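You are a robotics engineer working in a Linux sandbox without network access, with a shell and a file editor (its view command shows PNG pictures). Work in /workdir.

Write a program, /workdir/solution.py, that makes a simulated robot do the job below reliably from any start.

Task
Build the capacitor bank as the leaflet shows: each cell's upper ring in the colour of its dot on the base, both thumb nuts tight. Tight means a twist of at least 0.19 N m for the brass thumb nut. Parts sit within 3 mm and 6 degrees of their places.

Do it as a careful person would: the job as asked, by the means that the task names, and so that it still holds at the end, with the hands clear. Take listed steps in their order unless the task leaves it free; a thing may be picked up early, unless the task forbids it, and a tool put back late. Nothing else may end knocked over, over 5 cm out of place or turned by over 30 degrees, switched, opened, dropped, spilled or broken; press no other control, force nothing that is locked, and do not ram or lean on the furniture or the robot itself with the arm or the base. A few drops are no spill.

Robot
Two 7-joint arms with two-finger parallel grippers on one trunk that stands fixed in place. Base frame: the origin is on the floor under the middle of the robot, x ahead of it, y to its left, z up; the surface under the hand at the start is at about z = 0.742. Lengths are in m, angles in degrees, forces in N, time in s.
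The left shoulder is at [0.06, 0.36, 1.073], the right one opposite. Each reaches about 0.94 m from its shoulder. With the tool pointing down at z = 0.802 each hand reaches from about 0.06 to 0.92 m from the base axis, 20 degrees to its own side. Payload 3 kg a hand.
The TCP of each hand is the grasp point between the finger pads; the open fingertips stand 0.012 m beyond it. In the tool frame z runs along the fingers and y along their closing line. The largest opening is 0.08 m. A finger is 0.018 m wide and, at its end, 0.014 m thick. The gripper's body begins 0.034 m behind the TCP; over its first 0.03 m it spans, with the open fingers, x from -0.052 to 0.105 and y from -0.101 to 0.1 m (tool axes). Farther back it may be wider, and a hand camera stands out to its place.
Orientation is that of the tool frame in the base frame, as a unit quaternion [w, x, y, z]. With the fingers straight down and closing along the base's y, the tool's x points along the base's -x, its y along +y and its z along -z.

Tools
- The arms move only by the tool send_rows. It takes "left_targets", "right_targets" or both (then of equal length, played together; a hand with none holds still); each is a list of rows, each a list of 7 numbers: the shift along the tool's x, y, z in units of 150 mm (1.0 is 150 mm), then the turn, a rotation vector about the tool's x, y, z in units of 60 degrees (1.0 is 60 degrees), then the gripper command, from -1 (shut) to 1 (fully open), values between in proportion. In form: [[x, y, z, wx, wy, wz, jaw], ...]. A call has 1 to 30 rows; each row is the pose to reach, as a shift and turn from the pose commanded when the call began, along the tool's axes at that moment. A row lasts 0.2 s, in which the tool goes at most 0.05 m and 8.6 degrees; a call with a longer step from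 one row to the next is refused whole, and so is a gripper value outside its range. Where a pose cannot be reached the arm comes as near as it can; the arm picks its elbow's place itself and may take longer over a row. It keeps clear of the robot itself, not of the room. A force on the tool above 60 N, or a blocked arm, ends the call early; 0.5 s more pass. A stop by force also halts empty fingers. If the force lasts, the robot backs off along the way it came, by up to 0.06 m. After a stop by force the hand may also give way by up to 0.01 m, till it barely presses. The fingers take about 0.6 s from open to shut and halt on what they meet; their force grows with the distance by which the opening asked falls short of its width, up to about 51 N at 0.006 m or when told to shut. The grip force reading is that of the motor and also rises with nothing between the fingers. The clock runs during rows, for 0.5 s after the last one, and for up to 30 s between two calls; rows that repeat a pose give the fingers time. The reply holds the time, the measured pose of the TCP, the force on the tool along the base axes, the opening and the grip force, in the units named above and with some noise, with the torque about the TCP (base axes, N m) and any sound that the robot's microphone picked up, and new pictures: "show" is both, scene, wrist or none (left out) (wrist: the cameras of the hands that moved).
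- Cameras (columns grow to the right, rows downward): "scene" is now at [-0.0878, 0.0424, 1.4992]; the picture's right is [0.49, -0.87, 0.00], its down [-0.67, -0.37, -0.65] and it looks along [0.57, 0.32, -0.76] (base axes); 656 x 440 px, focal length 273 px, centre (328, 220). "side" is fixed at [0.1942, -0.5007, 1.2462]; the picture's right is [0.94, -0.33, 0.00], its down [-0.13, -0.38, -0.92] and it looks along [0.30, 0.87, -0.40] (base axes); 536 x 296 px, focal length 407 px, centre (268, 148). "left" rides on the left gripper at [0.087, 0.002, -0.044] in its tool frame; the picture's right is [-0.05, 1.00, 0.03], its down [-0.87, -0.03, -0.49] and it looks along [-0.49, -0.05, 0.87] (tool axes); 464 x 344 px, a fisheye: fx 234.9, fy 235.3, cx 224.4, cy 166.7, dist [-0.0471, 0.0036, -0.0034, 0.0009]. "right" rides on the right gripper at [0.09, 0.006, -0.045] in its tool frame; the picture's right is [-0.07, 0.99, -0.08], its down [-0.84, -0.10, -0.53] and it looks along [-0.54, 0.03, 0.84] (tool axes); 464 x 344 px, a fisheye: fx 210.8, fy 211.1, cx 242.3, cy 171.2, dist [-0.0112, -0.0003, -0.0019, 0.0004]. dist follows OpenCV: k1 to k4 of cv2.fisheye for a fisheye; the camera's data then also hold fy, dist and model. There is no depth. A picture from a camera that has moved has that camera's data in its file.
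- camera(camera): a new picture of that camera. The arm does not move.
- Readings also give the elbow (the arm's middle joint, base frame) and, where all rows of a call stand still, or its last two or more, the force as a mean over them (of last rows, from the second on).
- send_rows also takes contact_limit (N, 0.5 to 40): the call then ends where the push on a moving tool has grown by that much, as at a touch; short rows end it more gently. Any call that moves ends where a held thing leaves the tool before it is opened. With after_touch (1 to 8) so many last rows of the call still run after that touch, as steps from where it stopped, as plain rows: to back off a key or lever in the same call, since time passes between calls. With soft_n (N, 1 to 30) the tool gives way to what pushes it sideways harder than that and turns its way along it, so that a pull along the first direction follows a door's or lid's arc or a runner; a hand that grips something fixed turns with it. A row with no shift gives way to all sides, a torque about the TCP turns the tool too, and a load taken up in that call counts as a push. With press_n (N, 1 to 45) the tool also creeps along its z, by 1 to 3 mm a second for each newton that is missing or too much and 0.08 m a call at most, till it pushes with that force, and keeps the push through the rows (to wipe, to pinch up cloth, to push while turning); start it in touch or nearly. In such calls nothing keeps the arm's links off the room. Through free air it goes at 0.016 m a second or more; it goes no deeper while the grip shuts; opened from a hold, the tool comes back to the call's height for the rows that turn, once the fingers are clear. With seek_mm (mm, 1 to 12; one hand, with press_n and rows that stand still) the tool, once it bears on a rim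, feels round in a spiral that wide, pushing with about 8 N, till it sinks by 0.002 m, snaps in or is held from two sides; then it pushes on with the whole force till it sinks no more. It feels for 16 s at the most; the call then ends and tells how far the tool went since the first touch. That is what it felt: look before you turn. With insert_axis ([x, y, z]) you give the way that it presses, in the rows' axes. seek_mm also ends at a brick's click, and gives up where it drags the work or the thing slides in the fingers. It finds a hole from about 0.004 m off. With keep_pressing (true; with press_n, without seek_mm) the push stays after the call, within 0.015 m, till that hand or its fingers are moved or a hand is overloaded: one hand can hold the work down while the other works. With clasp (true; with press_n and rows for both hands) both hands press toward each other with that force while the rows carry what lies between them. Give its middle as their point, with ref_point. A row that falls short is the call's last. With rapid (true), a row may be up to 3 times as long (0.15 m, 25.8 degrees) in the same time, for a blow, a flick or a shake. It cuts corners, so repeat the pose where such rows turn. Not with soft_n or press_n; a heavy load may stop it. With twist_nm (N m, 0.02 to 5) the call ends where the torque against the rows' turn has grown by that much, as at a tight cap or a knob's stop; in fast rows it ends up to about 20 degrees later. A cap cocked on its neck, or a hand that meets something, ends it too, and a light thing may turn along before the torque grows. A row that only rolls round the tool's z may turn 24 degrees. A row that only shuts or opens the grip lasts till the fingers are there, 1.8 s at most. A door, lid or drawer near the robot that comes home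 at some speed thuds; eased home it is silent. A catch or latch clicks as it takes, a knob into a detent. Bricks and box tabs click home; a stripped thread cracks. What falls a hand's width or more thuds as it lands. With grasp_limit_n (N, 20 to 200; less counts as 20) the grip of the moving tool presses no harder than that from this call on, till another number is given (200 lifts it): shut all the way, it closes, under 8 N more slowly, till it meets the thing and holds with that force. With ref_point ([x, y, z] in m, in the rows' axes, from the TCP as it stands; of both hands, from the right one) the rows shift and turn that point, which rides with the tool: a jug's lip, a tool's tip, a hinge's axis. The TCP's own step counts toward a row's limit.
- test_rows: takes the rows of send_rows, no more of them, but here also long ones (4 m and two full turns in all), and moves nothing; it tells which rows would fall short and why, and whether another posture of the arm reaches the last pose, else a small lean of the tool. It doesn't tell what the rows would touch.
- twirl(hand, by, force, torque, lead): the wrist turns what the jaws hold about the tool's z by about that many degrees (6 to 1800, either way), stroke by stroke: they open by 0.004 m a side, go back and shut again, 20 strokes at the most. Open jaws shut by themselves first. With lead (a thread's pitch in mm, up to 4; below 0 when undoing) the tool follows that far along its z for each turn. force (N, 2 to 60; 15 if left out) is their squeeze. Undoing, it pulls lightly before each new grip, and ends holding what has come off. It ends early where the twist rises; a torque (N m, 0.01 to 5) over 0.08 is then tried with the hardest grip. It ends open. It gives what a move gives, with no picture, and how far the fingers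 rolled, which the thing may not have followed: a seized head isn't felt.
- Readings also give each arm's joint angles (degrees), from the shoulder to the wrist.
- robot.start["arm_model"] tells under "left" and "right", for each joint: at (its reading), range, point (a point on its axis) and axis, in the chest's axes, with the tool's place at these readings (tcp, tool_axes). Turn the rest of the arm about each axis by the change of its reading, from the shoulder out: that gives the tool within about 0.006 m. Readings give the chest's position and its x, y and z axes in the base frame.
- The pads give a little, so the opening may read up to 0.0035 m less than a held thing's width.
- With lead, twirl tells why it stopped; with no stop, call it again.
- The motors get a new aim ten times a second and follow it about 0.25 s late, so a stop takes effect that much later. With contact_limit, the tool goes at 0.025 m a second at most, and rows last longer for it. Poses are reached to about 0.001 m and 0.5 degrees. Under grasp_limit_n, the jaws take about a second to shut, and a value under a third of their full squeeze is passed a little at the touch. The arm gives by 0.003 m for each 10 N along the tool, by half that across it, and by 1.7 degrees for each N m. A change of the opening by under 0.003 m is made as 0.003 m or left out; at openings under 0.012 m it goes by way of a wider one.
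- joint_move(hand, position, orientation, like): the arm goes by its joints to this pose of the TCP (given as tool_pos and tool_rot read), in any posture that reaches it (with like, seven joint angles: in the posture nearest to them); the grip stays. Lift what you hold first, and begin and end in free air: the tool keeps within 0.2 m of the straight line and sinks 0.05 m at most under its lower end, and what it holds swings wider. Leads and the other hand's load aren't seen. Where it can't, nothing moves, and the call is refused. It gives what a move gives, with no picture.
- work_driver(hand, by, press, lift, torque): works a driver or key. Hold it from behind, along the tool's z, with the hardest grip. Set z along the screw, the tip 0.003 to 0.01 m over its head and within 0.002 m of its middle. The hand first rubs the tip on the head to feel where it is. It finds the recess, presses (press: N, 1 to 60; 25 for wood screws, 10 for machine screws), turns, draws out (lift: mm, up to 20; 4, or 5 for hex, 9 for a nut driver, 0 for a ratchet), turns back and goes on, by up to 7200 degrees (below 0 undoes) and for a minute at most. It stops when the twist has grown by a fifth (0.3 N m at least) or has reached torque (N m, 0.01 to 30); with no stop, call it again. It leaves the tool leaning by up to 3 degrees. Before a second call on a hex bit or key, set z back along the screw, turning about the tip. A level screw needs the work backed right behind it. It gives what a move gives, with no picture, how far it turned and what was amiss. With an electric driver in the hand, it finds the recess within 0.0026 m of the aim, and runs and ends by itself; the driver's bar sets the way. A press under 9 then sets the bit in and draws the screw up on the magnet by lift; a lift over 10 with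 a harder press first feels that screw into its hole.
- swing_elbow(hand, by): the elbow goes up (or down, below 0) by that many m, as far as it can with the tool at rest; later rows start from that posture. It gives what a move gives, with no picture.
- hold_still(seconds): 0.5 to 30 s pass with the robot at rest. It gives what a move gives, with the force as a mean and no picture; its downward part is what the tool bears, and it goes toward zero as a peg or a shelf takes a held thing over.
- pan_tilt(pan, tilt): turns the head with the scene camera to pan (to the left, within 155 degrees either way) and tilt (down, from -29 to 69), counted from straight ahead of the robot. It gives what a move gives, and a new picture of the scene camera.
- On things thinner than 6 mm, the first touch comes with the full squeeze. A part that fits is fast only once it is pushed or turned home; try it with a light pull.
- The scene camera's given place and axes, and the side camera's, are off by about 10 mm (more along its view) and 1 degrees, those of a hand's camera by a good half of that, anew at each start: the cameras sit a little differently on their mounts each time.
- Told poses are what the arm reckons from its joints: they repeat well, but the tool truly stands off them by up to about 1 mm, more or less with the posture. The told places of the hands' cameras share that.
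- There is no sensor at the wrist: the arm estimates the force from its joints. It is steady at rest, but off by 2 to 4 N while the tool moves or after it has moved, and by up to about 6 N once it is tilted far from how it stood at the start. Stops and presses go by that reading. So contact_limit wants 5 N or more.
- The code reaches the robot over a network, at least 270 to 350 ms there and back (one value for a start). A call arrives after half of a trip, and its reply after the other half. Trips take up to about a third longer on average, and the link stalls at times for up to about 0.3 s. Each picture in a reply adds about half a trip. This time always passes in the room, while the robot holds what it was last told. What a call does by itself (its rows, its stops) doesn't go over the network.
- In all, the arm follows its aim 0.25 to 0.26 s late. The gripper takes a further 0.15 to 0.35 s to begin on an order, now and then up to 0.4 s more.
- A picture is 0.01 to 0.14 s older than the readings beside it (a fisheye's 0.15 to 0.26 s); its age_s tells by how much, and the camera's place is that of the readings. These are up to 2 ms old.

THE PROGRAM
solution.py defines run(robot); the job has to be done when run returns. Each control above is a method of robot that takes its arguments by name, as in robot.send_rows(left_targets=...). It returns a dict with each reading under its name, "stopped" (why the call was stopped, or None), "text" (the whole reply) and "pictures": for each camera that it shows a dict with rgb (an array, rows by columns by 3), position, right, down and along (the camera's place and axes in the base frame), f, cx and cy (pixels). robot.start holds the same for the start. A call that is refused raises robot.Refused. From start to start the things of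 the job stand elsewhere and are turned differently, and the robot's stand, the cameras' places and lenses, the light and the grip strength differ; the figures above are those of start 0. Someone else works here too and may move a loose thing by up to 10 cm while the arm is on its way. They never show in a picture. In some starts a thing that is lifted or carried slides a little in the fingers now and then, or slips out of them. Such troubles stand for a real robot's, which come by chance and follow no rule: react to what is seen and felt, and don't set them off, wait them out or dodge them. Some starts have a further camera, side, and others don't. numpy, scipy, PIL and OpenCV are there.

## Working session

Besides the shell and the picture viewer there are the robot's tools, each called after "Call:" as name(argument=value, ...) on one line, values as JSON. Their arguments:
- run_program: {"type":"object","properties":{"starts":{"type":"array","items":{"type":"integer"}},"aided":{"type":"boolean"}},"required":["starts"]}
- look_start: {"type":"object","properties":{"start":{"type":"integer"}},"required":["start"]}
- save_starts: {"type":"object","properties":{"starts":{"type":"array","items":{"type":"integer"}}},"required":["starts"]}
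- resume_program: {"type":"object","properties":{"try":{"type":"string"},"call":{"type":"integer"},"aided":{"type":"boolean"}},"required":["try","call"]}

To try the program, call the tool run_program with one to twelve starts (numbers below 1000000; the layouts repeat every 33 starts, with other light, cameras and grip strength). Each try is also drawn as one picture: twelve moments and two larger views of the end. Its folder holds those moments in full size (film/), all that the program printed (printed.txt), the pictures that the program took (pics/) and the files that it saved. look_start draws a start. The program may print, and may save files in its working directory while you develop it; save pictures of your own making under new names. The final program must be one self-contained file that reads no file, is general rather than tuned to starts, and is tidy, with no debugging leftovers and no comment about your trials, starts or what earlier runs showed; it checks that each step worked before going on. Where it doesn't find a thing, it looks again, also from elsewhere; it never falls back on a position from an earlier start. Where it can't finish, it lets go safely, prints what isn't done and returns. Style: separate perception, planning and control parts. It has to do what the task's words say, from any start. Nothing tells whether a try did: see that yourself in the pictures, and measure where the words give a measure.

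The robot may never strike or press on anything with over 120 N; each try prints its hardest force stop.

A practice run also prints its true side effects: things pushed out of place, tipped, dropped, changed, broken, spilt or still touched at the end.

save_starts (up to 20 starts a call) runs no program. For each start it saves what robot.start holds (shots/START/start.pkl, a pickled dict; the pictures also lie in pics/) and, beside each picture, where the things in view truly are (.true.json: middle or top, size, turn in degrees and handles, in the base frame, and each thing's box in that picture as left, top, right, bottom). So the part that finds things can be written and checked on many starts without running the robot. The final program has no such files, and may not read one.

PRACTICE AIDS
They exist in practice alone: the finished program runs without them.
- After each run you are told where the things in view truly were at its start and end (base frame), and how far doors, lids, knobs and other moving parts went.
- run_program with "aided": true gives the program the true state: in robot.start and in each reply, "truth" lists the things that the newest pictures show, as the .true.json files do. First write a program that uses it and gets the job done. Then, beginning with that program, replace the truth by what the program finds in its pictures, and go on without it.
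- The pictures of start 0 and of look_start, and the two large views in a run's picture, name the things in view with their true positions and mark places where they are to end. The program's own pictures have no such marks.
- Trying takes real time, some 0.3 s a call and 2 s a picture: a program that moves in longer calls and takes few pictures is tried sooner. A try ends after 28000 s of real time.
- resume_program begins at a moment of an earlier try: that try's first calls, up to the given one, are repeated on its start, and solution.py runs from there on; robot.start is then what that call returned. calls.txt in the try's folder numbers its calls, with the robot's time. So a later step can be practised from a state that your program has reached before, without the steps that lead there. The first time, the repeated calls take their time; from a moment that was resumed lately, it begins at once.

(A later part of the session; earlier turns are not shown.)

```bash
cd /workdir && cat src/a_head.py src/b_shapes.py
```

```text
"""Builds the capacitor bank of the leaflet with a two-armed robot.

Parts of this file: geometry and the kit's shapes, perception (hand cameras), planning (reach,
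clearance, grasps), control (one arm's moves) and the job (the leaflet's steps, each one checked).
Lengths are in m and angles in degrees, except for joint vectors, which are in radians.
"""
import itertools
from dataclasses import dataclass, field
from functools import cached_property, lru_cache

import cv2
import numpy as np
from scipy import fft, ndimage
from scipy.optimize import least_squares
from scipy.spatial.transform import Rotation

# ======================================================================================
# Geometry
# ======================================================================================

MM = 0.001
X, Y, Z = np.eye(3)
TOOL_DOWN = np.diag([-1.0, 1.0, -1.0])
inverse = np.linalg.inv
length = np.linalg.norm


class Trouble(Exception):
    """A step did not work out."""


def unit(v):
    return v / (length(v, axis=-1, keepdims=True) + 1e-12)


def turn(axis, degrees):
    return Rotation.from_rotvec(np.radians(degrees)[..., None] * np.asarray(axis, float)).as_matrix()


def pose(position=(0, 0, 0), rotation=np.eye(3)):
    """A pose as a 4 x 4 matrix, or a stack of them."""
    result = np.zeros(np.broadcast_shapes(np.shape(position)[:-1], np.shape(rotation)[:-2]) + (4, 4))
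    result[..., :3, :3], result[..., :3, 3], result[..., 3, 3] = rotation, position, 1
    return result


def shifted(frame, offset):
    return pose(offset) @ frame


def carry(frame, points):
    """Points given in a frame (or in each of a stack of frames), in that frame's parent."""
    points = np.asarray(points, float)
    if frame.ndim == 2:
        return points @ frame[:3, :3].T + frame[:3, 3]
    return points @ frame[:, :3, :3].transpose(0, 2, 1) + frame[:, None, :3, 3]


def heading(v):
    return np.degrees(np.arctan2(v[1], v[0]))


def angle_between(a, b):
    return np.degrees(np.arccos(np.clip(np.sum(unit(a) * unit(b), axis=-1), -1, 1)))


def rotation_vector(rotation):
    return Rotation.from_matrix(rotation).as_rotvec(degrees=True)


def blend(a, b, share):
    """The pose that lies a share of the straight way from a to b."""
    swing = turn(rotation_vector(b[:3, :3] @ a[:3, :3].T), share)
    return pose(a[:3, 3] + share * (b[:3, 3] - a[:3, 3]), swing @ a[:3, :3])


def tool_rotation(yaw, pitch=0.0, roll=0.0):
    """Fingers down, the camera facing along yaw; pitch swings the fingers that way too."""
    return turn(Z, yaw) @ turn(Y, -pitch) @ turn(X, roll) @ TOOL_DOWN


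def lattice(*axes):
    return np.stack(np.meshgrid(*axes, indexing="ij"), axis=-1)


@dataclass
class Solid:
    """A box, or a cylinder about its frame's z, with half sizes along the frame's axes."""
    frame: np.ndarray
    half: tuple
    round: bool = False
    holes: tuple = ()  # (x, y, radius) of bores along z that can be seen through

    def moved(self, frame):
        return Solid(frame @ self.frame, self.half, self.round, self.holes)

    def local(self, points):
        return (points - self.frame[:3, 3]) @ self.frame[:3, :3]

    def distance(self, points):
        local = np.abs(self.local(points))
        if self.round:
            beyond = np.stack([np.hypot(local[..., 0], local[..., 1]) - self.half[0], local[..., 2] - self.half[2]], -1)
        else:
            beyond = local - self.half
        return length(np.maximum(beyond, 0), axis=-1) + np.minimum(beyond.max(-1), 0)

    def hides(self, eye, points):
        """Which points lie behind this solid as seen from the eye."""
        start, half = self.local(eye), np.maximum(np.array(self.half) - 0.3 * MM, 0)
        way = self.local(points) - start + 1e-12
        a, b = (-half - start) / way, (half - start) / way
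        enter, leave = np.minimum(a, b).max(-1), np.minimum(np.maximum(a, b).min(-1), 1)
        if self.round:
            speed = (way[..., :2] ** 2).sum(-1)
            nearest = -(way[..., :2] @ start[:2]) / speed
            chord = np.sqrt(np.maximum(nearest ** 2 - (start[:2] @ start[:2] - half[0] ** 2) / speed, 0))
            enter, leave = np.maximum(enter, nearest - chord), np.minimum(leave, nearest + chord)
        hidden = np.maximum(enter, 0) < leave
        for x, y, radius in self.holes:
            ends = [length(start[:2] + t[..., None] * way[..., :2] - [x, y], axis=-1) for t in (enter, leave)]
            hidden &= np.maximum(*ends) > radius + 0.1 * MM
        return hidden


PAINTS = ["blue", "red", "copper", "brass", "black", "dark", "white"]


class Shape:
    """A thing's surface, sampled for comparison with pictures. It is put together in mm.

    An edge sample holds a point, the edge's direction and the normals of the faces on either side;
    a marked one shows also where it is no outline. A spot holds a point and its normal, and has a paint.
    """

    def __init__(self, scale=1.0, spacing=2.0):
        self.unit, self.spacing = scale * MM, spacing
        self.solids, self.edges, self.marked = [], np.zeros((0, 4, 3)), np.zeros(0, bool)
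        self.spots, self.paints = np.zeros((0, 2, 3)), np.zeros(0, str)

    def steps(self, start, end, coarse=1):
        count = max(1, round(length(np.subtract(end, start)) / self.spacing / coarse))
        return np.linspace(start, end, 2 * count + 1)[1::2]

    def add_edges(self, points, direction, one_side, other_side, marked=True):
        rows = np.stack(np.broadcast_arrays(points * self.unit, direction, one_side, other_side), -2).reshape(-1, 4, 3)
        self.edges, self.marked = np.r_[self.edges, rows], np.r_[self.marked, np.full(len(rows), marked)]

    def add_spots(self, points, normals, paint):
        rows = np.stack(np.broadcast_arrays(points * self.unit, normals), -2).reshape(-1, 2, 3)
        self.spots, self.paints = np.r_[self.spots, rows], np.r_[self.paints, np.full(len(rows), paint)]

    def spokes(self, radius, coarse=1, least=12):
        angles = np.linspace(0, 2 * np.pi, max(least, round(2 * np.pi * radius / self.spacing / coarse)), endpoint=False)
        return np.stack([np.cos(angles), np.sin(angles), 0 * angles], -1)

    def turned(self, profile, centre=(0, 0, 0)):
        """Adds a round body: (radius, height, paint of what follows), up its outside and inward on top."""
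        corners, paints = np.array([row[:2] for row in profile], float), [row[2] for row in profile]
        normals = unit(np.diff(corners, axis=0) @ [[0, -1], [1, 0]])
        for k, (normal, start, end) in enumerate(zip(normals, corners, corners[1:])):
            if k:
                out, before = self.spokes(start[0]), normals[k - 1]
                self.add_edges(centre + start[0] * out + start[1] * Z, np.cross(Z, out), before[0] * out + before[1] * Z,
                               normal[0] * out + normal[1] * Z, paints[k] != paints[k - 1] or normal @ before < 0.3)
            for radius, height in self.steps(start, end, 2):
                out = self.spokes(radius, 2.5, 8)
                self.add_spots(centre + radius * out + height * Z, normal[0] * out + normal[1] * Z, paints[k])
            if end[1] > start[1]:
                out, radius = self.spokes(0, least=40), min(start[0], end[0])
                sides = [(normal[0] * out + normal[1] * Z) @ turn(Z, angle) for angle in (-4.5, 4.5)]
                points = np.array([centre + r * out + height * Z for r, height in self.steps(start, end)])
                self.add_edges(points, normal[0] * Z - normal[1] * out, *sides, marked=False)
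                self.solids.append(Solid(pose((centre + (start[1] + end[1]) / 2 * Z) * self.unit),
                                         np.array([radius, radius, (end[1] - start[1]) / 2]) * self.unit, True))
        return self

    def plate(self, size, paint, holes=(), chamfer=0.0, centre=(0, 0, 0)):
        """Adds a box with chamfered bores (x, y, radius) along z."""
        half, axes = np.array(size) / 2, np.eye(3)
        for k, one, other in itertools.product(range(3), (-1, 1), (-1, 1)):
            sides = one * axes[k - 1], other * axes[k - 2]
            self.add_edges(centre + self.steps(*[half * (sum(sides) + end * axes[k]) for end in (-1, 1)]), axes[k], *sides,
                           marked=paint != "copper")  # on copper a glint hides the edge
        for k, side in itertools.product(range(3), (-1, 1)):
            points = lattice(*[[side * h] if i == k else self.steps(-h, h, 2) for i, h in enumerate(half)]).reshape(-1, 3)
            for x, y, radius in holes:
                points = points[length(points[:, :2] - [x, y], axis=1) > radius + chamfer + 0.5]
            self.add_spots(centre + points, side * axes[k], paint)
        for (x, y, radius), side in itertools.product(holes, (-1, 1)):
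            out, mouth = self.spokes(radius, least=30), np.add(centre, [x, y, side * half[2]])
            slope = unit(side * Z - out)
            self.add_edges(mouth + (radius + chamfer) * out, np.cross(Z, out), side * Z, slope)
            self.add_edges(mouth + radius * out - side * chamfer * Z, np.cross(Z, out), slope, -out, chamfer > 0)
        self.solids.append(Solid(pose(np.array(centre) * self.unit), half * self.unit, False, np.array(holes) * self.unit))
        return self

    def join(self, other, frame):
        """Adds another shape's edges and solids at a pose."""
        edges = other.edges @ frame[:3, :3].T
        edges[:, 0] += frame[:3, 3]
        self.edges, self.marked = np.r_[self.edges, edges], np.r_[self.marked, other.marked]
        self.solids += [solid.moved(frame) for solid in other.solids]
        return self

    @cached_property
    def painted_spots(self):
        """Some spots of each paint, and the index of that paint."""
        order = np.random.default_rng(0).permutation(len(self.spots))
        chosen = [(i, k) for k, paint in enumerate(PAINTS) for i in order[self.paints[order] == paint][:60]]
        return self.spots[[i for i, _ in chosen]], np.array([k for _, k in chosen])

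    @cached_property
    def balls(self):
        """Points of the surface as balls without a radius, for clearance."""
        points = self.edges[:, 0]
        points = points[np.unique(np.rint(points / (5 * MM)), axis=0, return_index=True)[1]]
        return np.c_[points, np.zeros(len(points))]

    @cached_property
    def top(self):
        """The edge samples and the spots' points of the widest face that looks up."""
        face = self.spots[self.spots[:, 1, 2] > 0.99, 0]
        height = face[np.argmax(length(face[:, :2], axis=1)), 2]
        return self.edges[abs(self.edges[:, 0, 2] - height) < 1e-6], face[abs(face[:, 2] - height) < 1e-6]

    def facing(self, eye):
        """The edge samples that show from a place in the shape's frame, and which of them are outlines."""
        fronts = np.einsum("nij,nj->ni", self.edges[:, 2:], eye - self.edges[:, 0]) > 0
        shown = (fronts[:, 0] != fronts[:, 1]) | (self.marked & fronts.all(1))
        for solid in self.solids:
            shown[shown] = ~solid.hides(eye, self.edges[shown, 0])
        return self.edges[shown], ~fronts[shown].all(1)


# ======================================================================================
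# The kit and the hand
# ======================================================================================
# The kit's sizes are nominal and in mm; its one common scale is measured on the base. The base's frame
# lies on its top face between the rods, with x from the red end to the black end and the dots at -y.
# Every other part has its frame in its middle; a cell's z points to its red ring.

PITCH = 42
SEATS = (np.arange(6) - 2.5) * PITCH
DOTS = np.array([[x, -31.6, 0.0] for x in SEATS])
RODS = (-142, 142)
POCKETS = (-2 * PITCH, 0, 2 * PITCH)
ROD_HEIGHT, SPACER_HEIGHT, POCKET_HEIGHT, BASE_HEIGHT = 98, 16, 3.9, 14
SIZES = {"link": (68, 20, 6), "frame": (308, 50, 9), "bar": (308, 28, 8), "cell": (35, 35, 78),
         "red post": (20, 20, 22), "black post": (20, 20, 22), "nut": (26, 26, 13)}
COUNTS = {"link": 5, "frame": 1, "bar": 1, "cell": 6, "red post": 1, "black post": 1, "nut": 2}
CELL_BODY = 64

# The workplace is built round its grey mat: corners (m) of what is fixed, from the mat's middle.
FURNITURE = {"bench": ((-1, -0.212, -0.05), (1.5, 1, 0)),
             "wall": ((-1, -1.5, -1), (-0.437, 1, 2)),
             "back wall": ((-1, 0.48, -1), (2, 1, 2)),
             "instruments": ((0.475, 0.045, 0), (1.5, 0.2, 0.1)),
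             "fuse holder": ((0.445, 0.085, 0), (0.48, 0.135, 0.05)),
             "wiring chart": ((0.55, 0.2, 0), (1.5, 1, 0.35))}
LEAFLET_LEAN = 60


def with_dots(shape):
    for dot, paint in zip(DOTS, itertools.cycle(["red", "black"])):
        shape.turned([(5.5, 0, ""), (4.5, 0, paint), (0, 0, "")], dot)
    return shape


def base_shape(scale):
    shape = with_dots(Shape(scale).plate((314.5, 75, BASE_HEIGHT), "", centre=(0, 0, -BASE_HEIGHT / 2)))
    for x in RODS:
        shape.turned([(9, 0, ""), (8, 0, "black"), (8, SPACER_HEIGHT, "black"), (2.8, SPACER_HEIGHT, ""),
                      (2.8, ROD_HEIGHT, ""), (0, ROD_HEIGHT, "")], x * X)
    for x, end in itertools.product(POCKETS, (-1, 1)):
        shape.plate((2.6, 27, POCKET_HEIGHT), "", centre=(x + 36.15 * end, 0, POCKET_HEIGHT / 2))
        for y in (-12.2, 12.2):
            shape.plate((16.7, 2.6, POCKET_HEIGHT), "", centre=(x + 26.5 * end, y, POCKET_HEIGHT / 2))
    return shape


def mat_shape():
    return Shape(spacing=12).plate((770, 380, 0.1), "")


def tray_shape(scale):
    return Shape(scale, 4).plate((207, 133, 22), "black", [(x, y, 19.5) for x in (-72, 0, 72) for y in (-35, 35)])


def kit_shapes(scale):
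    def post(paint):
        return Shape(scale, 1.2).turned([(0, -11, "brass"), (9.8, -11, "brass"), (9.8, -5.5, "brass"), (4.9, -5.5, paint),
                                         (4.9, 9, paint), (3.4, 11, paint), (0, 11, "")])

    rod_holes = [(x, 0, 3.8) for x in RODS]
    return {
        "link": Shape(scale).plate(SIZES["link"], "copper", [(-21, 0, 4.3), (21, 0, 4.3)], 1.2),
        "frame": Shape(scale, 3).plate(SIZES["frame"], "dark", rod_holes + [(x, 0, 18.15) for x in SEATS], 1.5),
        "bar": Shape(scale).plate(SIZES["bar"], "white", rod_holes + [(x, 0, 5.8) for x in SEATS[::5]], 1.5),
        "cell": Shape(scale, 2.5).turned([
            (0, -39, ""), (2.9, -38.8, ""), (2.9, -34, ""), (7.9, -34, ""), (7.9, -32, "black"), (16.1, -32, "black"),
            (17.4, -30.7, "black"), (17.4, -24, "blue"), (17.4, 24, "red"), (17.4, 30.7, "red"), (16.1, 32, "red"),
            (7.9, 32, ""), (7.9, 34, ""), (2.9, 34, ""), (2.9, 38.8, ""), (0, 39, "")]),
        "red post": post("red"),
        "black post": post("black"),
        "nut": Shape(scale, 1.5).turned([(0, -6.5, ""), (3.3, -6.5, "brass"), (7, -6.5, "brass"), (7, -2.5, "brass"),
                                         (12.6, -2.5, "brass"), (12.6, 6.5, "brass"), (3.3, 6.5, ""), (0, 6.5, "")])}


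MAX_OPENING = 80 * MM
FINGERTIP = 12 * MM


def mirrored(low, high):
    """A box of one finger and its twin on the other."""
    return [(np.array(low), np.array(high)),
            (np.array([low[0], -high[1], low[2]]), np.array([high[0], -low[1], high[2]]))]


def finger_boxes(opening):
    """The fingers as boxes (lowest and highest corner) in the tool's frame."""
    boxes = []
    for half_x, y0, y1, z0, z1 in ((9, 0, 14, -6, 12), (9, 8, 20, -16, -6), (10, 12, 27, -35, -16)):
        boxes += mirrored([-half_x * MM, opening / 2 + y0 * MM, z0 * MM], [half_x * MM, opening / 2 + y1 * MM, z1 * MM])
    return boxes


def sight_blockers(opening):
    palm = Solid(pose([0, 0, -0.072]), (0.024, 0.105, 0.039))
    return [palm] + [Solid(pose((low + high) / 2), (high - low) / 2 + 2 * MM) for low, high in finger_boxes(opening)]


def box_balls(low, high, rounding, spacing):
    """Balls (x, y, z, radius) that line a box with rounded edges."""
    low, high = np.asarray(low) + rounding, np.asarray(high) - rounding
    grid = lattice(*[np.linspace(a, b, int(np.ceil((b - a) / spacing)) + 1) for a, b in zip(low, high)])
    outside = np.ones(grid.shape[:3], bool)
    outside[1:-1, 1:-1, 1:-1] = False
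    return np.c_[grid[outside], np.full(outside.sum(), rounding)]


def chain_balls(start, end, radius, count):
    return np.c_[np.linspace(start, end, count), np.full(count, radius)]


def moved_balls(frame, balls):
    return np.c_[carry(frame, balls[:, :3]), balls[:, 3]]


def finger_balls(opening, stouter=0.0):
    wider = [stouter, stouter, 0]
    return np.vstack([box_balls(low - wider, high + wider, 0.0, 5 * MM) for low, high in finger_boxes(opening)])


def palm_balls():
    """The hand behind the fingers in the tool's frame: palm, rear box, camera on its bracket, wrist."""
    camera = moved_balls(pose([0.096, 0, -0.064], turn(Y, -34)), box_balls([-15, -18, -15], [15, 18, 15], 2, 7) * MM)
    return np.vstack([box_balls([-21, -102, -104], [21, 102, -34], 8, 10) * MM,
                      box_balls([-30, -40, -104], [30, 40, -44], 12, 14) * MM,
                      box_balls([-52, -18, -83], [-26, 18, -42], 1, 7) * MM,
                      camera, chain_balls(camera[:, :3].mean(0), [0.025, 0, -0.097], 7 * MM, 9),
                      chain_balls([0, 0, -140], [0, 0, -200], 48, 4) * MM,
                      chain_balls([0, -89, -113], [0, 89, -113], 13, 14) * MM,
                      chain_balls([0, -72, -134], [0, 72, -134], 24, 9) * MM])


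PALM = palm_balls()
```

```bash
cd /workdir && cat src/c_view.py src/d_fit.py src/d_gcal.py
```

```text
# ======================================================================================
# Perception: cameras
# ======================================================================================

GAMMA = 2.2


def ramp(values, start, end):
    return np.clip((values - start) / (end - start), 0, 1)


def sample(image, pixels, method=cv2.INTER_LINEAR):
    flat = np.asarray(pixels, np.float32).reshape(-1, pixels.shape[-2], 2)
    return cv2.remap(image, flat, None, method).reshape(pixels.shape[:-1] + image.shape[2:])


class View:
    """A picture of a hand's fisheye camera, with the place from which it was taken."""

    def __init__(self, picture, eye, opening):
        axes = np.array([picture[k] for k in ("right", "down", "along")], float).T
        self.told = pose(picture["position"], Rotation.from_matrix(axes).as_matrix())
        self.eye, self.opening = eye, opening
        self.drift = np.eye(4)  # by how much the arm misjudges its pose, where the picture tells that
        self.rgb = self.balanced(picture["rgb"].astype(np.float32))
        self.light = cv2.GaussianBlur(self.rgb ** GAMMA, (0, 0), 0.6)

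    @staticmethod
    def balanced(rgb):
        """Takes the colour cast out: most of what lies under the camera is grey or white."""
        pixels = rgb[:230:3, 70:-70:3].reshape(-1, 3)
        pixels = pixels[(pixels.min(1) > 25) & (pixels.max(1) < 245)]
        if len(pixels) < 100:
            return rgb
        tint = np.log(pixels) - np.log(pixels).mean(1, keepdims=True)
        cast = np.median(tint, axis=0)
        for width in (0.2, 0.1):
            cast = np.average(tint, 0, np.exp(-((tint - cast) ** 2).sum(1) / width ** 2) + 1e-9)
        return rgb * np.exp(-cast).astype(np.float32)

    @cached_property
    def paints(self):
        """For each pixel, how much it looks like each of the PAINTS (0 to 255)."""
        hue, depth, value = cv2.split(cv2.cvtColor(self.light ** (1 / GAMMA), cv2.COLOR_RGB2HSV))
        hue, depth = (hue + 60) % 360 - 60, depth * ramp(value, 0, 25)
        value = value / np.median(value[:230, 70:-70])
        glare = 0.35 * ramp(value, 1.3, 1.8) * ramp(hue, 5, 15) * ramp(hue, 80, 65) * ramp(depth, 0.05, 0.12)
        maps = [ramp(hue, 203, 215) * ramp(hue, 255, 240) * ramp(depth, 0.25, 0.5),
                ramp(hue, -30, -15) * ramp(hue, 20, 12) * ramp(depth, 0.15, 0.45),
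                np.maximum(ramp(hue, 10, 17) * ramp(hue, 38, 28) * ramp(depth, 0.4, 0.7), glare),
                np.maximum(ramp(hue, 26, 35) * ramp(hue, 64, 50) * ramp(depth, 0.15, 0.6), glare),
                ramp(value, 0.95, 0.45) * ramp(depth, 0.75, 0.45),
                ramp(value, 1.2, 0.4) * ramp(depth, 0.4, 0.2),
                ramp(value, 0.8, 1.5) * ramp(depth, 0.3, 0.15)]
        return (255 * np.dstack(maps)).astype(np.uint8)

    def paint_at(self, points, paint):
        """How much the points look like a paint (an index, or one for each point), and which are in sight."""
        column, row = np.moveaxis(np.clip(np.rint(self.project(points)), 0, self.eye.size - 1).astype(int), -1, 0)
        return self.paints[row, column, paint] / 255, self.eye.free_sight(round(self.opening, 2))[row, column]

    @property
    def frame(self):
        return self.drift @ self.told @ self.eye.correction

    @property
    def place(self):
        return self.frame[:3, 3]

    @property
    def tool(self):
        return self.drift @ self.told @ inverse(self.eye.told_mount)

    def project(self, points):
        return self.eye.project(carry(inverse(self.frame), points))

    def colours(self, points):
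        return sample(self.rgb, self.project(points))

    def shows(self, points, solids=()):
        """Which points lie in the picture and are hidden neither by the hand nor by the solids."""
        seen = self.eye.shows(carry(inverse(self.tool), points), self.opening)
        for solid in solids:
            seen &= ~solid.hides(self.place, points)
        return seen


class Eye:
    """A hand camera's lens and its mount on the tool, which calibrate() corrects."""

    def __init__(self, picture, tool):
        self.focal = np.array([picture["f"], picture["fy"]])
        self.centre = np.array([picture["cx"], picture["cy"]])
        self.bend = np.r_[np.asarray(picture["dist"])[::-1], 1.0]
        self.size = np.array(picture["rgb"].shape[1::-1])
        self.correction = np.eye(4)
        self.told_mount = inverse(tool) @ View(picture, self, MAX_OPENING).told

    @property
    def mount(self):
        return self.told_mount @ self.correction

    def project(self, points):
        radius = np.sqrt(points[..., :1] ** 2 + points[..., 1:2] ** 2) + 1e-12
        angle = np.minimum(np.arctan2(radius, points[..., 2:]), 1.5)
        return points[..., :2] * (angle * np.polyval(self.bend, angle ** 2) / radius) * self.focal + self.centre

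    def rays(self, pixels):
        flat = (np.asarray(pixels, float) - self.centre) / self.focal
        angle = radius = length(flat, axis=-1, keepdims=True) + 1e-12
        for _ in range(8):
            angle = radius / np.polyval(self.bend, angle ** 2)
        return np.concatenate([flat / radius * np.sin(angle), np.cos(angle)], axis=-1)

    def shows(self, points, opening):
        """Which points, given in the tool's frame, can be seen past the palm and the fingers."""
        local = carry(inverse(self.mount), points)
        pixels = self.project(local)
        seen = ((pixels > 4) & (pixels < self.size - 5)).all(-1) & (angle_between(local, Z) < 59)
        for solid in sight_blockers(opening):
            seen &= ~solid.hides(self.mount[:3, 3], points)
        return seen

    @lru_cache(maxsize=None)
    def free_sight(self, opening):
        """Which pixels look past the hand."""
        pixels = lattice(np.arange(0.5, self.size[1], 2), np.arange(0.5, self.size[0], 2))[..., ::-1]
        return np.kron(self.shows(carry(self.mount, self.rays(pixels)), opening), np.ones((2, 2), bool))


def level_map(view, frame, x_range, y_range, step):
    """The picture redrawn on the x-y plane of a frame: the grid's points and their colours."""
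    points = carry(frame, lattice(np.arange(*x_range, step), np.arange(*y_range, step), [0.0])[:, :, 0])
    return points, view.colours(points)


def peaks(score, size, least, count):
    """Indices of the highest local maxima, best first."""
    found = np.argwhere((score == ndimage.maximum_filter(score, size)) & (score > least))
    return found[np.argsort(-score[tuple(found.T)])][:count]


# ======================================================================================
# Perception: fitting a shape to the edges in pictures
# ======================================================================================

@dataclass
class Match:
    """A shape's edge samples in one view, with the nearest edges of the picture."""
    points: np.ndarray
    across: np.ndarray
    found: np.ndarray
    trust: np.ndarray
    outline: np.ndarray


def match_edges(view, shape, into_camera, reach, screens):
    """Looks for the picture's edges up to reach pixels beside those of the shape."""
    edges, outline = shape.facing(inverse(into_camera)[:3, 3])
    seen = view.shows(carry(view.frame @ into_camera, edges[:, 0]), screens)
    edges, outline = edges[seen], outline[seen]
    if len(edges) < 5:
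        return None
    pixels = view.eye.project(carry(into_camera, edges[:, 0]))
    along = unit(view.eye.project(carry(into_camera, edges[:, 0] + 0.1 * MM * edges[:, 1])) - pixels)
    across, offsets = along @ [[0, 1], [-1, 0]], np.arange(-reach - 1, reach + 1.1, 0.5)
    lines = pixels[:, None] + offsets[:, None] * across[:, None]
    beside = [sample(view.light, lines + side * along[:, None], cv2.INTER_LANCZOS4) for side in (-0.8, 0.8)]
    light, askew = np.mean(beside, 0), length(beside[1] - beside[0], axis=-1)[:, 2:-2] / 1.6
    slope, colours = length(light[:, 2:] - light[:, :-2], axis=-1), np.maximum(light, 0) ** (1 / GAMMA)
    before, here, after = slope[:, :-2], slope[:, 1:-1], slope[:, 2:]
    offsets = offsets[2:-2] + 0.25 * (after - before) / np.maximum(2 * here - before - after, 1e-6)
    contrast = length(colours[:, 3:-1] - colours[:, 1:-3], axis=-1) / (3 + 0.035 * colours[:, 2:-2].mean(-1))
    contrast *= ((here >= before) & (here > after)) * ramp(askew / (here + 1e-6), 0.9, 0.4)
    best = np.arange(len(edges)), np.argmax(contrast / (1.5 + contrast) / (1 + 2 * (offsets / reach) ** 2), axis=1)
    found = (pixels * across).sum(1) + np.clip(offsets[best], -reach - 1, reach + 1)
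    return Match(edges[:, 0], across, found, contrast[best] ** 3 / (1 + contrast[best] ** 3), outline)


def align(shape, views, into_cameras, spread, reaches, screens=()):
    """Finds the values for which the shape's edges fall on those of the pictures.

    into_cameras maps values to the shape's pose in each camera; the values are expected within about
    spread of zero. Returns them, their covariance, and the share of the outline that is borne out.
    """
    values, covariance, support = np.zeros(len(spread)), np.diag(spread ** 2), 0.0
    for reach in reaches:
        matches = [match_edges(view, shape, frame, reach, screens) for view, frame in zip(views, into_cameras(values))]
        if not any(matches):
            return values, covariance, 0.0

        def misses(trial):
            return np.concatenate([(view.eye.project(carry(frame, match.points)) * match.across).sum(1) - match.found
                                   for view, frame, match in zip(views, into_cameras(trial), matches) if match])

        trust = np.concatenate([match.trust for match in matches if match])
        worth = np.concatenate([np.where(match.outline, 1.0, 0.6) for match in matches if match])
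        miss = left = misses(values)
        slopes = np.stack([misses(values + step) - miss for step in np.diag(spread) * 1e-3], 1) * 1e3
        for tolerance in (0.6, 0.4, 0.3, 0.25, 0.25):
            weighted = slopes.T * (2 * trust * worth / (1 + (left / (tolerance * reach)) ** 2) ** 1.5)
            doubt = inverse(weighted @ slopes + np.eye(len(spread)))
            step = -doubt @ (weighted @ miss + values / spread)
            left = miss + slopes @ step
        values, covariance = values + step * spread, doubt * np.outer(spread, spread)
        support = np.average(trust / (1 + (left / 1.1) ** 6), weights=worth)
    return values, covariance, support


def nudged(frame, values, pivot):
    """The frame, shifted along and turned about the axes of a pivot frame by six values."""
    return pivot @ pose(values[:3], turn(values[3:6], 1)) @ inverse(pivot) @ frame


COARSE, FINE = (9, 7, 5, 4, 3, 2, 2), (4, 3, 2, 2)
LEVEL = np.array([5 * MM, 5 * MM, 0.3 * MM, 0.05, 0.05, 5])
FREE = np.array([5 * MM, 5 * MM, 3 * MM, 5, 5, 5])
DRIFT = np.array([MM, MM, 0.5 * MM, 0.05, 0.05, 0.4])


def fit(shape, guess, views, spread=LEVEL, reaches=FINE, screens=(), pivot=None):
    """The shape's pose near a guess, and how well the pictures bear it out (0 to 1)."""
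    pivot = pose(guess[:3, 3]) if pivot is None else pivot
    cameras = inverse(np.array([view.frame for view in views]))
    values, _, support = align(shape, views, lambda v: cameras @ nudged(guess, v, pivot), spread, reaches, screens)
    return nudged(guess, values, pivot), support


# ======================================================================================
# Perception: the base's dots, and the calibration of the cameras on them
# ======================================================================================

def spot_strength(image, radius):
    """How far each pixel stands out over all of a ring around it."""
    image = cv2.GaussianBlur(image, (0, 0), radius / 5)
    ring = np.rint(radius * np.array([turn(Z, a)[:2, 0] for a in range(0, 360, 45)])).astype(int)
    return np.min([image - np.roll(image, offset, (0, 1)) for offset in ring], axis=0)


def find_base(view, centre, reach):
    """The frame and the scale of a base whose six dots show near a point, or None."""
    points, colours = level_map(view, pose(centre), (-reach, reach), (-reach, reach), MM)
    logs = np.log(colours + 8)
    red, dark = spot_strength(logs[..., 0] - logs[..., 1], 6), spot_strength(-logs[..., 0], 6)
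    reds = peaks(red, 9, 0.1, 40)
    red, dark = ndimage.maximum_filter(red, 5), ndimage.maximum_filter(dark, 5)
    best, row = 0.07, None
    for first, fifth in itertools.permutations(reds, 2):
        cells = np.rint(first + (fifth - first) * np.arange(6)[:, None] / 4).astype(int)
        if 0.8 < length(fifth - first) / (4 * PITCH) < 1.22 and 0 <= cells.min() and cells.max() < len(red):
            score = np.sort(np.r_[red[tuple(cells[::2].T)], dark[tuple(cells[1::2].T)]])[:2].mean()
            if score > best:
                best, row = score, points[tuple(cells.T)]
    if row is None:
        return None
    scale, rotation = length(row[5] - row[0]) / (5 * PITCH * MM), turn(Z, heading(row[5] - row[0]))
    return pose(row.mean(0) - rotation @ DOTS.mean(0) * scale * MM, rotation), scale


def resized(frame, factor):
    return frame @ np.diag([factor, factor, factor, 1.0])


def locate_dots(view, centre):
    """The pixels at the middles of the six dots, or None."""
    found = find_base(view, centre, 0.2)
    if found is None:
        return None
    frame, support = fit(with_dots(Shape(spacing=1.2)), resized(*found), [view], FREE, (2, 2, 2))
    return view.project(carry(frame, DOTS * MM)) if support > 0.6 else None


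def dot_pixels(eye, tools, base, values):
    """Where the dots appear from each tool pose.

    The values change the base (shift, heading, size) and the camera's mount (shift, turn).
    """
    base = resized(nudged(base, np.r_[values[:3], 0, 0, values[3]], pose(base[:3, 3])), 1 + values[4])
    cameras = tools @ eye.told_mount @ pose(values[5:8], turn(values[8:], 1))
    return eye.project(carry(inverse(cameras) @ base, DOTS * MM))


CALIBRATION_SPREAD = np.array([0.1, 0.1, 0.05, 20, 0.2, 0.01, 0.01, 0.02, 1.5, 1.5, 1.5])


def dot_weights(eye, tools, base):
    """For each view, what turns its misses into independent ones: the told tool pose is a little off, too."""
    wobbles = [pose(step[:3], turn(step[3:], 1)) for step in np.diag([0.25 * MM] * 3 + [0.04] * 3)]
    still = dot_pixels(eye, tools, base, np.zeros(11))
    slopes = np.stack([dot_pixels(eye, tools @ wobble, base, np.zeros(11)) - still for wobble in wobbles], -1)
    slopes = slopes.reshape(len(tools), 12, 6)
    return inverse(np.linalg.cholesky(0.08 ** 2 * np.eye(12) + slopes @ slopes.transpose(0, 2, 1)))


def most_telling(eye, tools, base, count):
    """Indices of those tool poses from which the dots pin the camera's mount down best."""
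    slopes = np.stack([dot_pixels(eye, tools, base, step) - dot_pixels(eye, tools, base, 0 * step)
                       for step in np.diag(CALIBRATION_SPREAD) * 1e-4], axis=-1).reshape(len(tools), 12, 11) * 1e4
    slopes = dot_weights(eye, tools, base) @ slopes
    gains = slopes.transpose(0, 2, 1) @ slopes
    matter = (CALIBRATION_SPREAD * [0, 0, 1, 0.002, 0.15, 1, 1, 1, 0.002, 0.002, 0.002]) ** 2
    known, chosen = np.eye(11), []
    for _ in range(min(count, len(tools))):
        doubt = np.einsum("nii,i->n", inverse(known + gains), matter)
        doubt[chosen] = np.inf
        chosen.append(int(np.argmin(doubt)))
        known = known + gains[chosen[-1]]
    return chosen


def calibrate(eye, views, base, scale, base_known):
    """Corrects the camera's mount from views of the dots. Returns the base's frame and scale, or None."""
    seen = [(view.tool, locate_dots(view, base[:3, 3])) for view in views]
    seen, sized = [pair for pair in seen if pair[1] is not None], resized(base, scale)
    spread = CALIBRATION_SPREAD.copy()
    if base_known:
        spread[2], spread[4] = MM, 0.002
    while len(seen) >= 7:
        tools, pixels = map(np.array, zip(*seen))
        weights = dot_weights(eye, tools, sized)

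        def misses(values):
            return (weights @ (dot_pixels(eye, tools, sized, values) - pixels).reshape(-1, 12, 1))[..., 0]

        values = least_squares(lambda v: np.r_[misses(v * spread).ravel(), v], np.zeros(11), method="lm").x * spread
        worst = np.sqrt((misses(values) ** 2).mean(1))
        if worst.max() < 3:
            eye.correction = pose(values[5:8], turn(values[8:], 1))
            return pose(base[:3, 3] + values[:3], turn(Z, values[3]) @ base[:3, :3]), scale * (1 + values[4])
        del seen[int(np.argmax(worst))]
    return None
```

```bash
cd /workdir && cat src/e_find.py
```

```text
# ======================================================================================
# Perception: finding things
# ======================================================================================

# How a part may rest: the tilt of its z and the height of its middle (mm).
STANCES = {"link": [(0, 3)], "frame": [(0, 4.5)], "bar": [(0, 4)], "cell": [(90, 17.5), (0, 39), (180, 39)],
           "red post": [(0, 11), (108, 7.7)], "black post": [(0, 11), (108, 7.7)], "nut": [(0, 6.5), (180, 6.5), (90, 13)]}
MAIN_PAINT = {"link": "copper", "frame": "dark", "bar": "white", "cell": "blue",
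              "red post": "brass", "black post": "brass", "nut": "brass"}
GROUNDS = np.array([0, 14.5, 7, 22]) * MM  # the bench, the base or the board's rails, a flat part, the tray
SURE = 0.22


@dataclass
class Area:
    """A rectangle on the bench top: ranges of x and y in a level frame."""
    frame: np.ndarray
    x: tuple
    y: tuple

    def grid(self, step, heights=(0.0,)):
        return carry(self.frame, lattice(np.arange(*self.x, step), np.arange(*self.y, step), heights))

    def holds(self, points):
        x, y, _ = np.moveaxis(carry(inverse(self.frame), points), -1, 0)
        return (self.x[0] < x) & (x < self.x[1]) & (self.y[0] < y) & (y < self.y[1])


def best_views(views, point, count, screens=()):
    """The nearest views that look down on a point."""
    good = [v for v in views if angle_between(v.place - point, Z) < 66 and v.shows(point, screens)]
    return sorted(good, key=lambda v: length(v.place - point))[:count]


def likeness(shape, frames, views, screens=()):
    """For each of a stack of poses, how well the colours there agree with each of the shape's paints (0 to 1)."""
    spots, paints = shape.painted_spots
    points, normals = carry(frames, spots[:, 0]), spots[:, 1] @ frames[:, :3, :3].transpose(0, 2, 1)
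    groups, agreed, total = np.equal.outer(paints, np.unique(paints)).astype(float), 0, 1e-6
    for view in views:
        looks, seen = view.paint_at(points, paints)
        weight = np.maximum((unit(view.place - points) * normals).sum(-1), 0) * (view.shows(points, screens) if screens else seen)
        agreed, total = agreed + (looks * weight) @ groups, total + weight @ groups
    return np.average(np.sqrt(agreed / total), -1, np.minimum(total, 8)) ** 2 if views else np.zeros(len(frames))


def colour_seeds(views, area, paint, solids, count):
    """Places in space that have this paint in the views that show them, the clearest first."""
    points = area.grid(5 * MM, np.array([6, 13, 20, 28, 37, 47, 58, 70, 84, 98, 112]) * MM)
    total, weights, witnesses = 0, 2.0, 0
    for view in views:
        looks, seen = view.paint_at(points, PAINTS.index(paint))
        weight = seen / ((points - view.place) ** 2).sum(-1)
        total, weights, witnesses = total + looks * weight, weights + weight, witnesses + seen
    score = total / weights * (witnesses > 1)
    likely = score > 0.1
    score[likely] *= np.min([solid.distance(points[likely]) for solid in solids], axis=0) > 3 * MM
    return points[tuple(peaks(ndimage.gaussian_filter(score, (1.4, 1.4, 0.6)), (7, 7, 9), 0.2, count).T)]


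def search_colours(shape, seed, tilt, lowest, views):
    """The pose near a seed, at this tilt and with its middle not under the lowest, whose colours agree best."""
    rng, reach = np.random.default_rng(1), length(shape.spots[:, 0], axis=1).max()
    spread = np.array([0.25 * reach, 0.25 * reach, 0.2 * reach, 25])
    trials = np.c_[seed + rng.normal(size=(250, 3)) * spread[:3], rng.uniform(0, 360, 250)]
    for _ in range(6):
        trials[:, 2] = np.maximum(trials[:, 2], lowest)
        frames = pose(trials[:, :3], turn(Z, trials[:, 3]) @ turn(X, tilt))
        scores = likeness(shape, frames, views)
        best, spread = np.argsort(-scores)[:8], spread * 0.65
        trials = np.repeat(trials[best], 8, axis=0) + rng.normal(size=(64, 4)) * spread
    return scores[best[0]], frames[best[0]]


def guess_by_colour(kind, shape, views, area, solids):
    guesses = []
    for seed in colour_seeds(views, area, MAIN_PAINT[kind], solids, 14):
        near = best_views(views, seed, 4, solids)
        found = [search_colours(shape, seed, tilt, area.frame[2, 3] + height * shape.unit, near) for tilt, height in STANCES[kind]]
        guesses += [guess for score, guess in found if score > max(0.2, 0.6 * max(other for other, _ in found))]
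    return guesses


def guess_by_outline(shape, paint, views, area, ground, yaws, count, step=2 * MM):
    """Level poses, standing so high over the bench, in which the edges and the paint of a flat top show best."""
    rim, face = shape.top
    points = area.grid(step, [ground + face[0, 2] - shape.spots[:, 0, 2].min()])[:, :, 0]
    edges, painted, weights = 0, 0, 2.0
    for view in views:
        colours, (looks, seen) = np.log(view.colours(points) + 10), view.paint_at(points, PAINTS.index(paint))
        slope = cv2.Sobel(colours, -1, 0, 1) + 1j * cv2.Sobel(colours, -1, 1, 0)
        weight = seen / ((points - view.place) ** 2).sum(-1)
        edges = edges + weight * (slope ** 2).sum(-1) / ((abs(slope) ** 2).sum(-1) + 0.6)
        painted, weights = painted + weight * looks, weights + weight
    size = [fft.next_fast_len(n + 40) for n in edges.shape]
    edges, painted = (fft.fft2((image / weights).astype(np.complex64), size) for image in (edges, painted))

    def mean_under(spectrum, offsets, values):
        stencil = np.zeros_like(spectrum)
        np.add.at(stencil, tuple((np.rint(offsets[:, :2] / step).astype(int) % size).T), values)
        return fft.ifft2(spectrum * fft.fft2(stencil).conj()).real[:len(points), :points.shape[1]] / len(offsets)

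    rotations = turn(Z, yaws)
    scores = [mean_under(edges, rim[:, 0] @ rotation.T, -(rim[:, 1] @ rotation.T @ [1, 1j, 0]) ** 2)
              * np.sqrt(abs(mean_under(painted, face @ rotation.T, 1)) + 0.03) for rotation in rotations]
    best = np.argmax(scores, 0)
    return [pose(points[i, j] - face[0, 2] * Z, area.frame[:3, :3] @ rotations[best[i, j]])
            for i, j in peaks(np.max(scores, 0), 7, 0.06, count)]


def settled(kind, shape, frame, bench):
    """The pose set exactly into its stance, and onto the bench, where it is nearly so."""
    axis = frame[:3, 2]
    for tilt, height in STANCES[kind]:
        if abs(angle_between(axis, Z) - tilt) < (1.5 if kind in ("frame", "bar") else 5):
            frame = pose(frame[:3, 3], turn(unit(np.cross(Z, axis)), tilt - angle_between(axis, Z)) @ frame[:3, :3])
            if frame[2, 3] < bench + (height + 2.5) * shape.unit:
                frame[2, 3] = bench + height * shape.unit
    return frame


def sureness_of(shape, frame, support, views, screens):
    screens = list(screens) + [solid.moved(frame) for solid in shape.solids]
    return support ** 2 * np.sqrt(likeness(shape, frame[None], views, screens)[0])


def judge(kind, shape, guess, views, screens, bench):
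    """Refines a guess in several views. Returns how sure it is that the part is there, and its pose."""
    frame, _ = fit(shape, guess, views, LEVEL * [1, 1, 8, 1, 1, 1], (6, 4, 3, 2) if kind == "cell" else (3, 2), screens)
    frame, support = fit(shape, settled(kind, shape, frame, bench), views, LEVEL, (2, 2), screens)
    if 0.4 < support < 0.8:
        tilted, more = fit(shape, frame, views, FREE, (4, 3, 3, 2, 2), screens)
        if more > support + 0.1:
            frame, support = tilted, more - 0.05
    return sureness_of(shape, frame, support, views, screens), settled(kind, shape, frame, bench)


def near_solids(solids, point, reach):
    return [solid for solid in solids if solid.distance(point) < reach]


def find_parts(kind, shape, views, area, solids, thorough):
    """Candidates (sureness, pose) for parts of a kind; unless thorough, only as such parts are laid out."""
    guesses, found = [], []
    if kind != "cell":
        yaws = {"frame": np.arange(-90, 90, 1.5), "bar": np.arange(-90, 90, 1.5), "link": np.arange(-90, 90, 6)}.get(kind, [0])
        for ground in GROUNDS if thorough else GROUNDS[:2 if kind == "link" else 1]:
            guesses += guess_by_outline(shape, MAIN_PAINT[kind], views, area, ground, yaws, 4 + COUNTS[kind])
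    if kind == "cell" or (thorough and kind not in ("frame", "bar")):
        guesses += guess_by_colour(kind, shape, views, area, solids)
    for guess in guesses:
        screens = near_solids(solids, guess[:3, 3], 0.1 + max(SIZES[kind]) * MM / 2)
        near = best_views(views, guess[:3, 3], 5, screens)
        if len(near) > 1 and likeness(shape, guess[None], near)[0] > 0.15:
            found.append(judge(kind, shape, guess, near, screens, area.frame[2, 3]))
    return found


def find_plate(shape, views, area, yaws):
    """The pose of a large dark plate that lies on the bench, or None."""
    guesses = guess_by_outline(shape, "dark", views, area, 0, yaws, 4, 3 * MM)
    fits = [fit(shape, guess, views, LEVEL, (6, 4, 3, 2)) for guess in guesses]
    frame, support = max(fits, key=lambda result: result[1], default=(None, 0))
    return frame if support > 0.35 else None


def print_agreement(views, frame, x_range, y_range):
    """How well the views agree on fine detail, for each point of a grid on the x-y plane of a frame."""
    total, squares, count = 0, 1e-3, 0
    for view in views:
        points, colours = level_map(view, frame, x_range, y_range, 4 * MM)
        grey = np.log(colours.mean(-1) + 10)
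        seen = view.paint_at(points, 0)[1]
        detail = np.clip(cv2.GaussianBlur(grey, (0, 0), 0.8) - cv2.GaussianBlur(grey, (0, 0), 3), -0.1, 0.1) * seen
        total, squares, count = total + detail, squares + detail ** 2, count + seen
    return (total ** 2 - squares) / (count * (count - 1) + 2)


def find_leaflet(views, mat):
    """The leaflet on its stand behind the mat, as a solid, or None: the plane in which the views agree on its print."""
    def plane(values):
        return mat @ pose(values[0] * Y, turn(Z, values[1]) @ turn(X, LEAFLET_LEAN))

    def agreement(values):
        return print_agreement(views, plane(values), (-0.26, 0.24), (0.02, 0.24)).mean()

    best = max(lattice(np.arange(0.08, 0.3, 0.012), np.arange(-20, 21, 5)).reshape(-1, 2), key=agreement)
    for share in (0.5, 0.3, 0.15):
        best = max(best + share * lattice([-0.012, 0, 0.012], [-5, 0, 5]).reshape(-1, 2), key=agreement)
    columns = print_agreement(views, plane(best), (-0.4, 0.4), (0.05, 0.26)).mean(1)
    printed, _ = ndimage.label(ndimage.binary_closing(columns > 0.3 * np.percentile(columns, 80), np.ones(9)))
    span = -0.4 + 4 * MM * np.flatnonzero(printed == np.argmax(np.bincount(printed, printed > 0)))
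    half_width = np.ptp(span) / 2 + 8 * MM
    if not 0.12 < half_width < 0.3:
        return None
    return Solid(plane(best) @ pose([span.mean(), 0.72 * half_width, -0.08]), (half_width, 0.72 * half_width, 0.08))


# ======================================================================================
# Perception: what is known of the bench
# ======================================================================================

@dataclass(eq=False)
class Part:
    kind: str
    frame: np.ndarray
    built_in: bool = False


class Scene:
    """The base, the fixtures round it, and the parts where they were last seen."""

    def __init__(self, base, scale):
        self.base, self.scale, self.unit = base, scale, scale * MM
        self.shapes, self.base_shape = kit_shapes(scale), base_shape(scale)
        self.mat = base @ pose(-BASE_HEIGHT * self.unit * Z)
        self.bench = self.mat[2, 3]
        self.area = Area(self.mat, (-0.55, 0.55), (-0.35, 0.3))
        self.parts = []
        self.fixtures = {"bench": self.block((-1, -0.35, -0.05), (1.5, 1, 0)),
                         "wall": self.block((-1, -1, -1), (-0.3, 1, 2)),
                         "tray": self.block((-0.4, -0.2, 0), (-0.17, 0.2, 0.09)),
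                         "instruments": self.block((0.38, -0.05, 0), (1.5, 1, 0.15)),
                         "leaflet": Solid(self.mat @ pose(0.06 * Y, turn(X, LEAFLET_LEAN)) @ pose(-0.2 * Z), (0.35, 0.38, 0.2))}

    def block(self, low, high):
        return Solid(self.mat @ pose(np.add(low, high) / 2), np.subtract(high, low) / 2)

    def around(self, point, reach):
        x, y, _ = carry(inverse(self.mat), point)
        return Area(self.mat, (x - reach, x + reach), (y - reach, y + reach))

    def solids_of(self, part):
        return [solid.moved(part.frame) for solid in self.shapes[part.kind].solids]

    def solids(self, without=None):
        return (list(self.fixtures.values()) + [solid.moved(self.base) for solid in self.base_shape.solids]
                + [solid for part in self.parts if part is not without for solid in self.solids_of(part)])

    def missing(self):
        return [kind for kind, count in COUNTS.items() if sum(part.kind == kind for part in self.parts) < count]

    def find_fixtures(self, views):
        """Replaces the first wary guesses of the fixtures by what the views show. Tells whether all were found."""
        mat = find_plate(mat_shape(), views, self.area, np.arange(-30, 30, 0.5))
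        if mat is None:
            return False
        self.mat = pose([*mat[:2, 3], self.bench], turn(Z, heading(mat[:3, 0])))
        self.area = Area(self.mat, (-0.45, 0.52), (-0.23, 0.42))
        self.fixtures.update({name: self.block(*corners) for name, corners in FURNITURE.items()})
        shape = tray_shape(self.scale)
        tray, leaflet = find_plate(shape, views, self.area, np.arange(0, 180, 2)), find_leaflet(views, self.mat)
        if tray is None or leaflet is None:
            return False
        self.fixtures.update(tray=shape.solids[0].moved(tray), leaflet=leaflet)
        return True

    def add_board(self):
        """The links' board lies under their row."""
        links = np.array([part.frame[:3, 3] for part in self.parts if part.kind == "link"])
        links = links[links[:, 2] > self.bench + 8 * MM]
        if len(links) > 1:
            along = np.linalg.svd(links - links.mean(0))[2][0]
            middle = links.mean(0) - (3 * self.unit + 0.01) * Z
            self.fixtures["board"] = Solid(pose(middle, turn(Z, heading(along))), (0.135, 0.02, 0.01))
            self.fixtures["board's foot"] = Solid(pose(middle - 7 * MM * Z, turn(Z, heading(along))), (0.14, 0.05, 0.01))

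    def find_missing(self, views, area, thorough=False):
        """Adds the parts that are not known yet and show in the area."""
        for group in (["frame", "bar"], ["cell"], ["link"], ["nut", "red post", "black post"]):
            found = [(sureness, Part(kind, frame)) for kind in group if kind in self.missing()
                     for sureness, frame in find_parts(kind, self.shapes[kind], views, area, self.solids(), thorough)]
            for sureness, part in sorted(found, key=lambda candidate: -candidate[0]):
                if sureness > SURE and part.kind in self.missing() and self.has_room(part):
                    self.parts.append(part)

    def has_room(self, part):
        """Whether a part could be there, on the bench and without sharing its place with another."""
        for other in self.parts:
            rise = other.frame[2, 3] - part.frame[2, 3]
            if other is not part and abs(rise) < 0.025 and (other.kind == part.kind or other.kind not in ("frame", "bar")):
                inside = carry(part.frame, 0.6 * self.shapes[part.kind].spots[:, 0]) + rise * Z
                if np.mean(np.min([solid.distance(inside) for solid in self.solids_of(other)], 0) < 0) > 0.25:
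                    return False
        return self.fixtures["bench"].distance(np.r_[part.frame[:2, 3], self.bench - 0.01]) < 0

    def screens(self, frame, without=None, reach=0.3):
        return near_solids(self.solids(without), frame[:3, 3], reach)

    def see_part(self, part, views, spread=LEVEL, reaches=COARSE):
        """The part's pose near where it was last seen, or None if the views don't show it there."""
        shape, screens = self.shapes[part.kind], self.screens(part.frame, part)
        frame, support = fit(shape, part.frame, views, spread, reaches, screens)
        sureness = sureness_of(shape, frame, support, views, screens)
        trace("see", part.kind, shape, part.frame, frame, views, screens, support, sureness)
        return frame if sureness > SURE else None

    def bank(self):
        """The base with all that is built on it, as one shape."""
        shape = Shape().join(self.base_shape, np.eye(4))
        for part in self.parts:
            if part.built_in:
                shape.join(self.shapes[part.kind], inverse(self.base) @ part.frame)
        return shape

    def see_bank(self, views):
        """Brings the bank to where the views show it, and the views into line with it. Returns those that show it."""
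        bank, seen = self.bank(), []
        screens = [solid for part in self.parts if not part.built_in for solid in self.solids_of(part)]
        for view in views:
            frame, support = fit(bank, self.base, [view], DRIFT, (7, 5, 3, 2, 2), screens, pose(view.tool[:3, 3]))
            trace("base", "base", bank, self.base, frame, [view], screens, support, 0)
            if support > 0.5:
                seen.append((view, frame))
        if seen:
            self.move_base(np.mean([frame for _, frame in seen], axis=0))
        for view, frame in seen:
            view.drift = self.base @ inverse(frame) @ view.drift
        return [view for view, _ in seen]

    def move_base(self, frame):
        """The base can only slide on the bench; it takes along what is built on it."""
        frame = pose([*frame[:2, 3], self.base[2, 3]], turn(Z, heading(frame[:3, 0])))
        for part in self.parts:
            if part.built_in:
                part.frame = frame @ inverse(self.base) @ part.frame
        self.base = frame

    def see_held(self, part, held, view):
        """The pose of a part in the tool's frame, or None. Between the pads it can only slide and swivel."""
        shape, tool, screens = self.shapes[part.kind], view.tool, self.screens(view.tool, part, 0.12)
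        spread, best = np.array([3 * MM, 0.3 * MM, 3 * MM, 0.3, 6, 0.3]), (0, held)
        slides = lattice([-6 * MM, 0, 6 * MM], [0], [-4 * MM, 0, 4 * MM, 8 * MM], [0], [-16, -8, 0, 8, 16], [0]).reshape(-1, 6)
        guesses = np.array([nudged(tool @ held, slide, tool) for slide in slides])
        for guess in [tool @ held, *guesses[np.argsort(-likeness(shape, guesses, [view]))[:12]]]:
            frame, support = fit(shape, guess, [view], spread, COARSE, screens, tool)
            best = max(best, (support, frame), key=lambda result: result[0])
            if support > 0.7:
                break
        trace("held", part.kind, shape, tool @ held, best[1], [view], screens, best[0], 0)
        return inverse(tool) @ best[1] if best[0] > 0.4 else None

    def review(self, views, area):
        """Forgets the loose parts that these views should show and don't, and finds what is missing in the area."""
        for part in [part for part in self.parts if not part.built_in and area.holds(part.frame[:3, 3])]:
            screens = self.screens(part.frame, part)
            near = best_views(views, part.frame[:3, 3], 4, screens)
            if len(near) > 1:
                sureness, part.frame = judge(part.kind, self.shapes[part.kind], part.frame, near, screens, self.bench)
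                if sureness < SURE:
                    self.parts.remove(part)
        for thorough in (False, True):
            self.find_missing(views, area, thorough)


def trace(*args):
    pass
```

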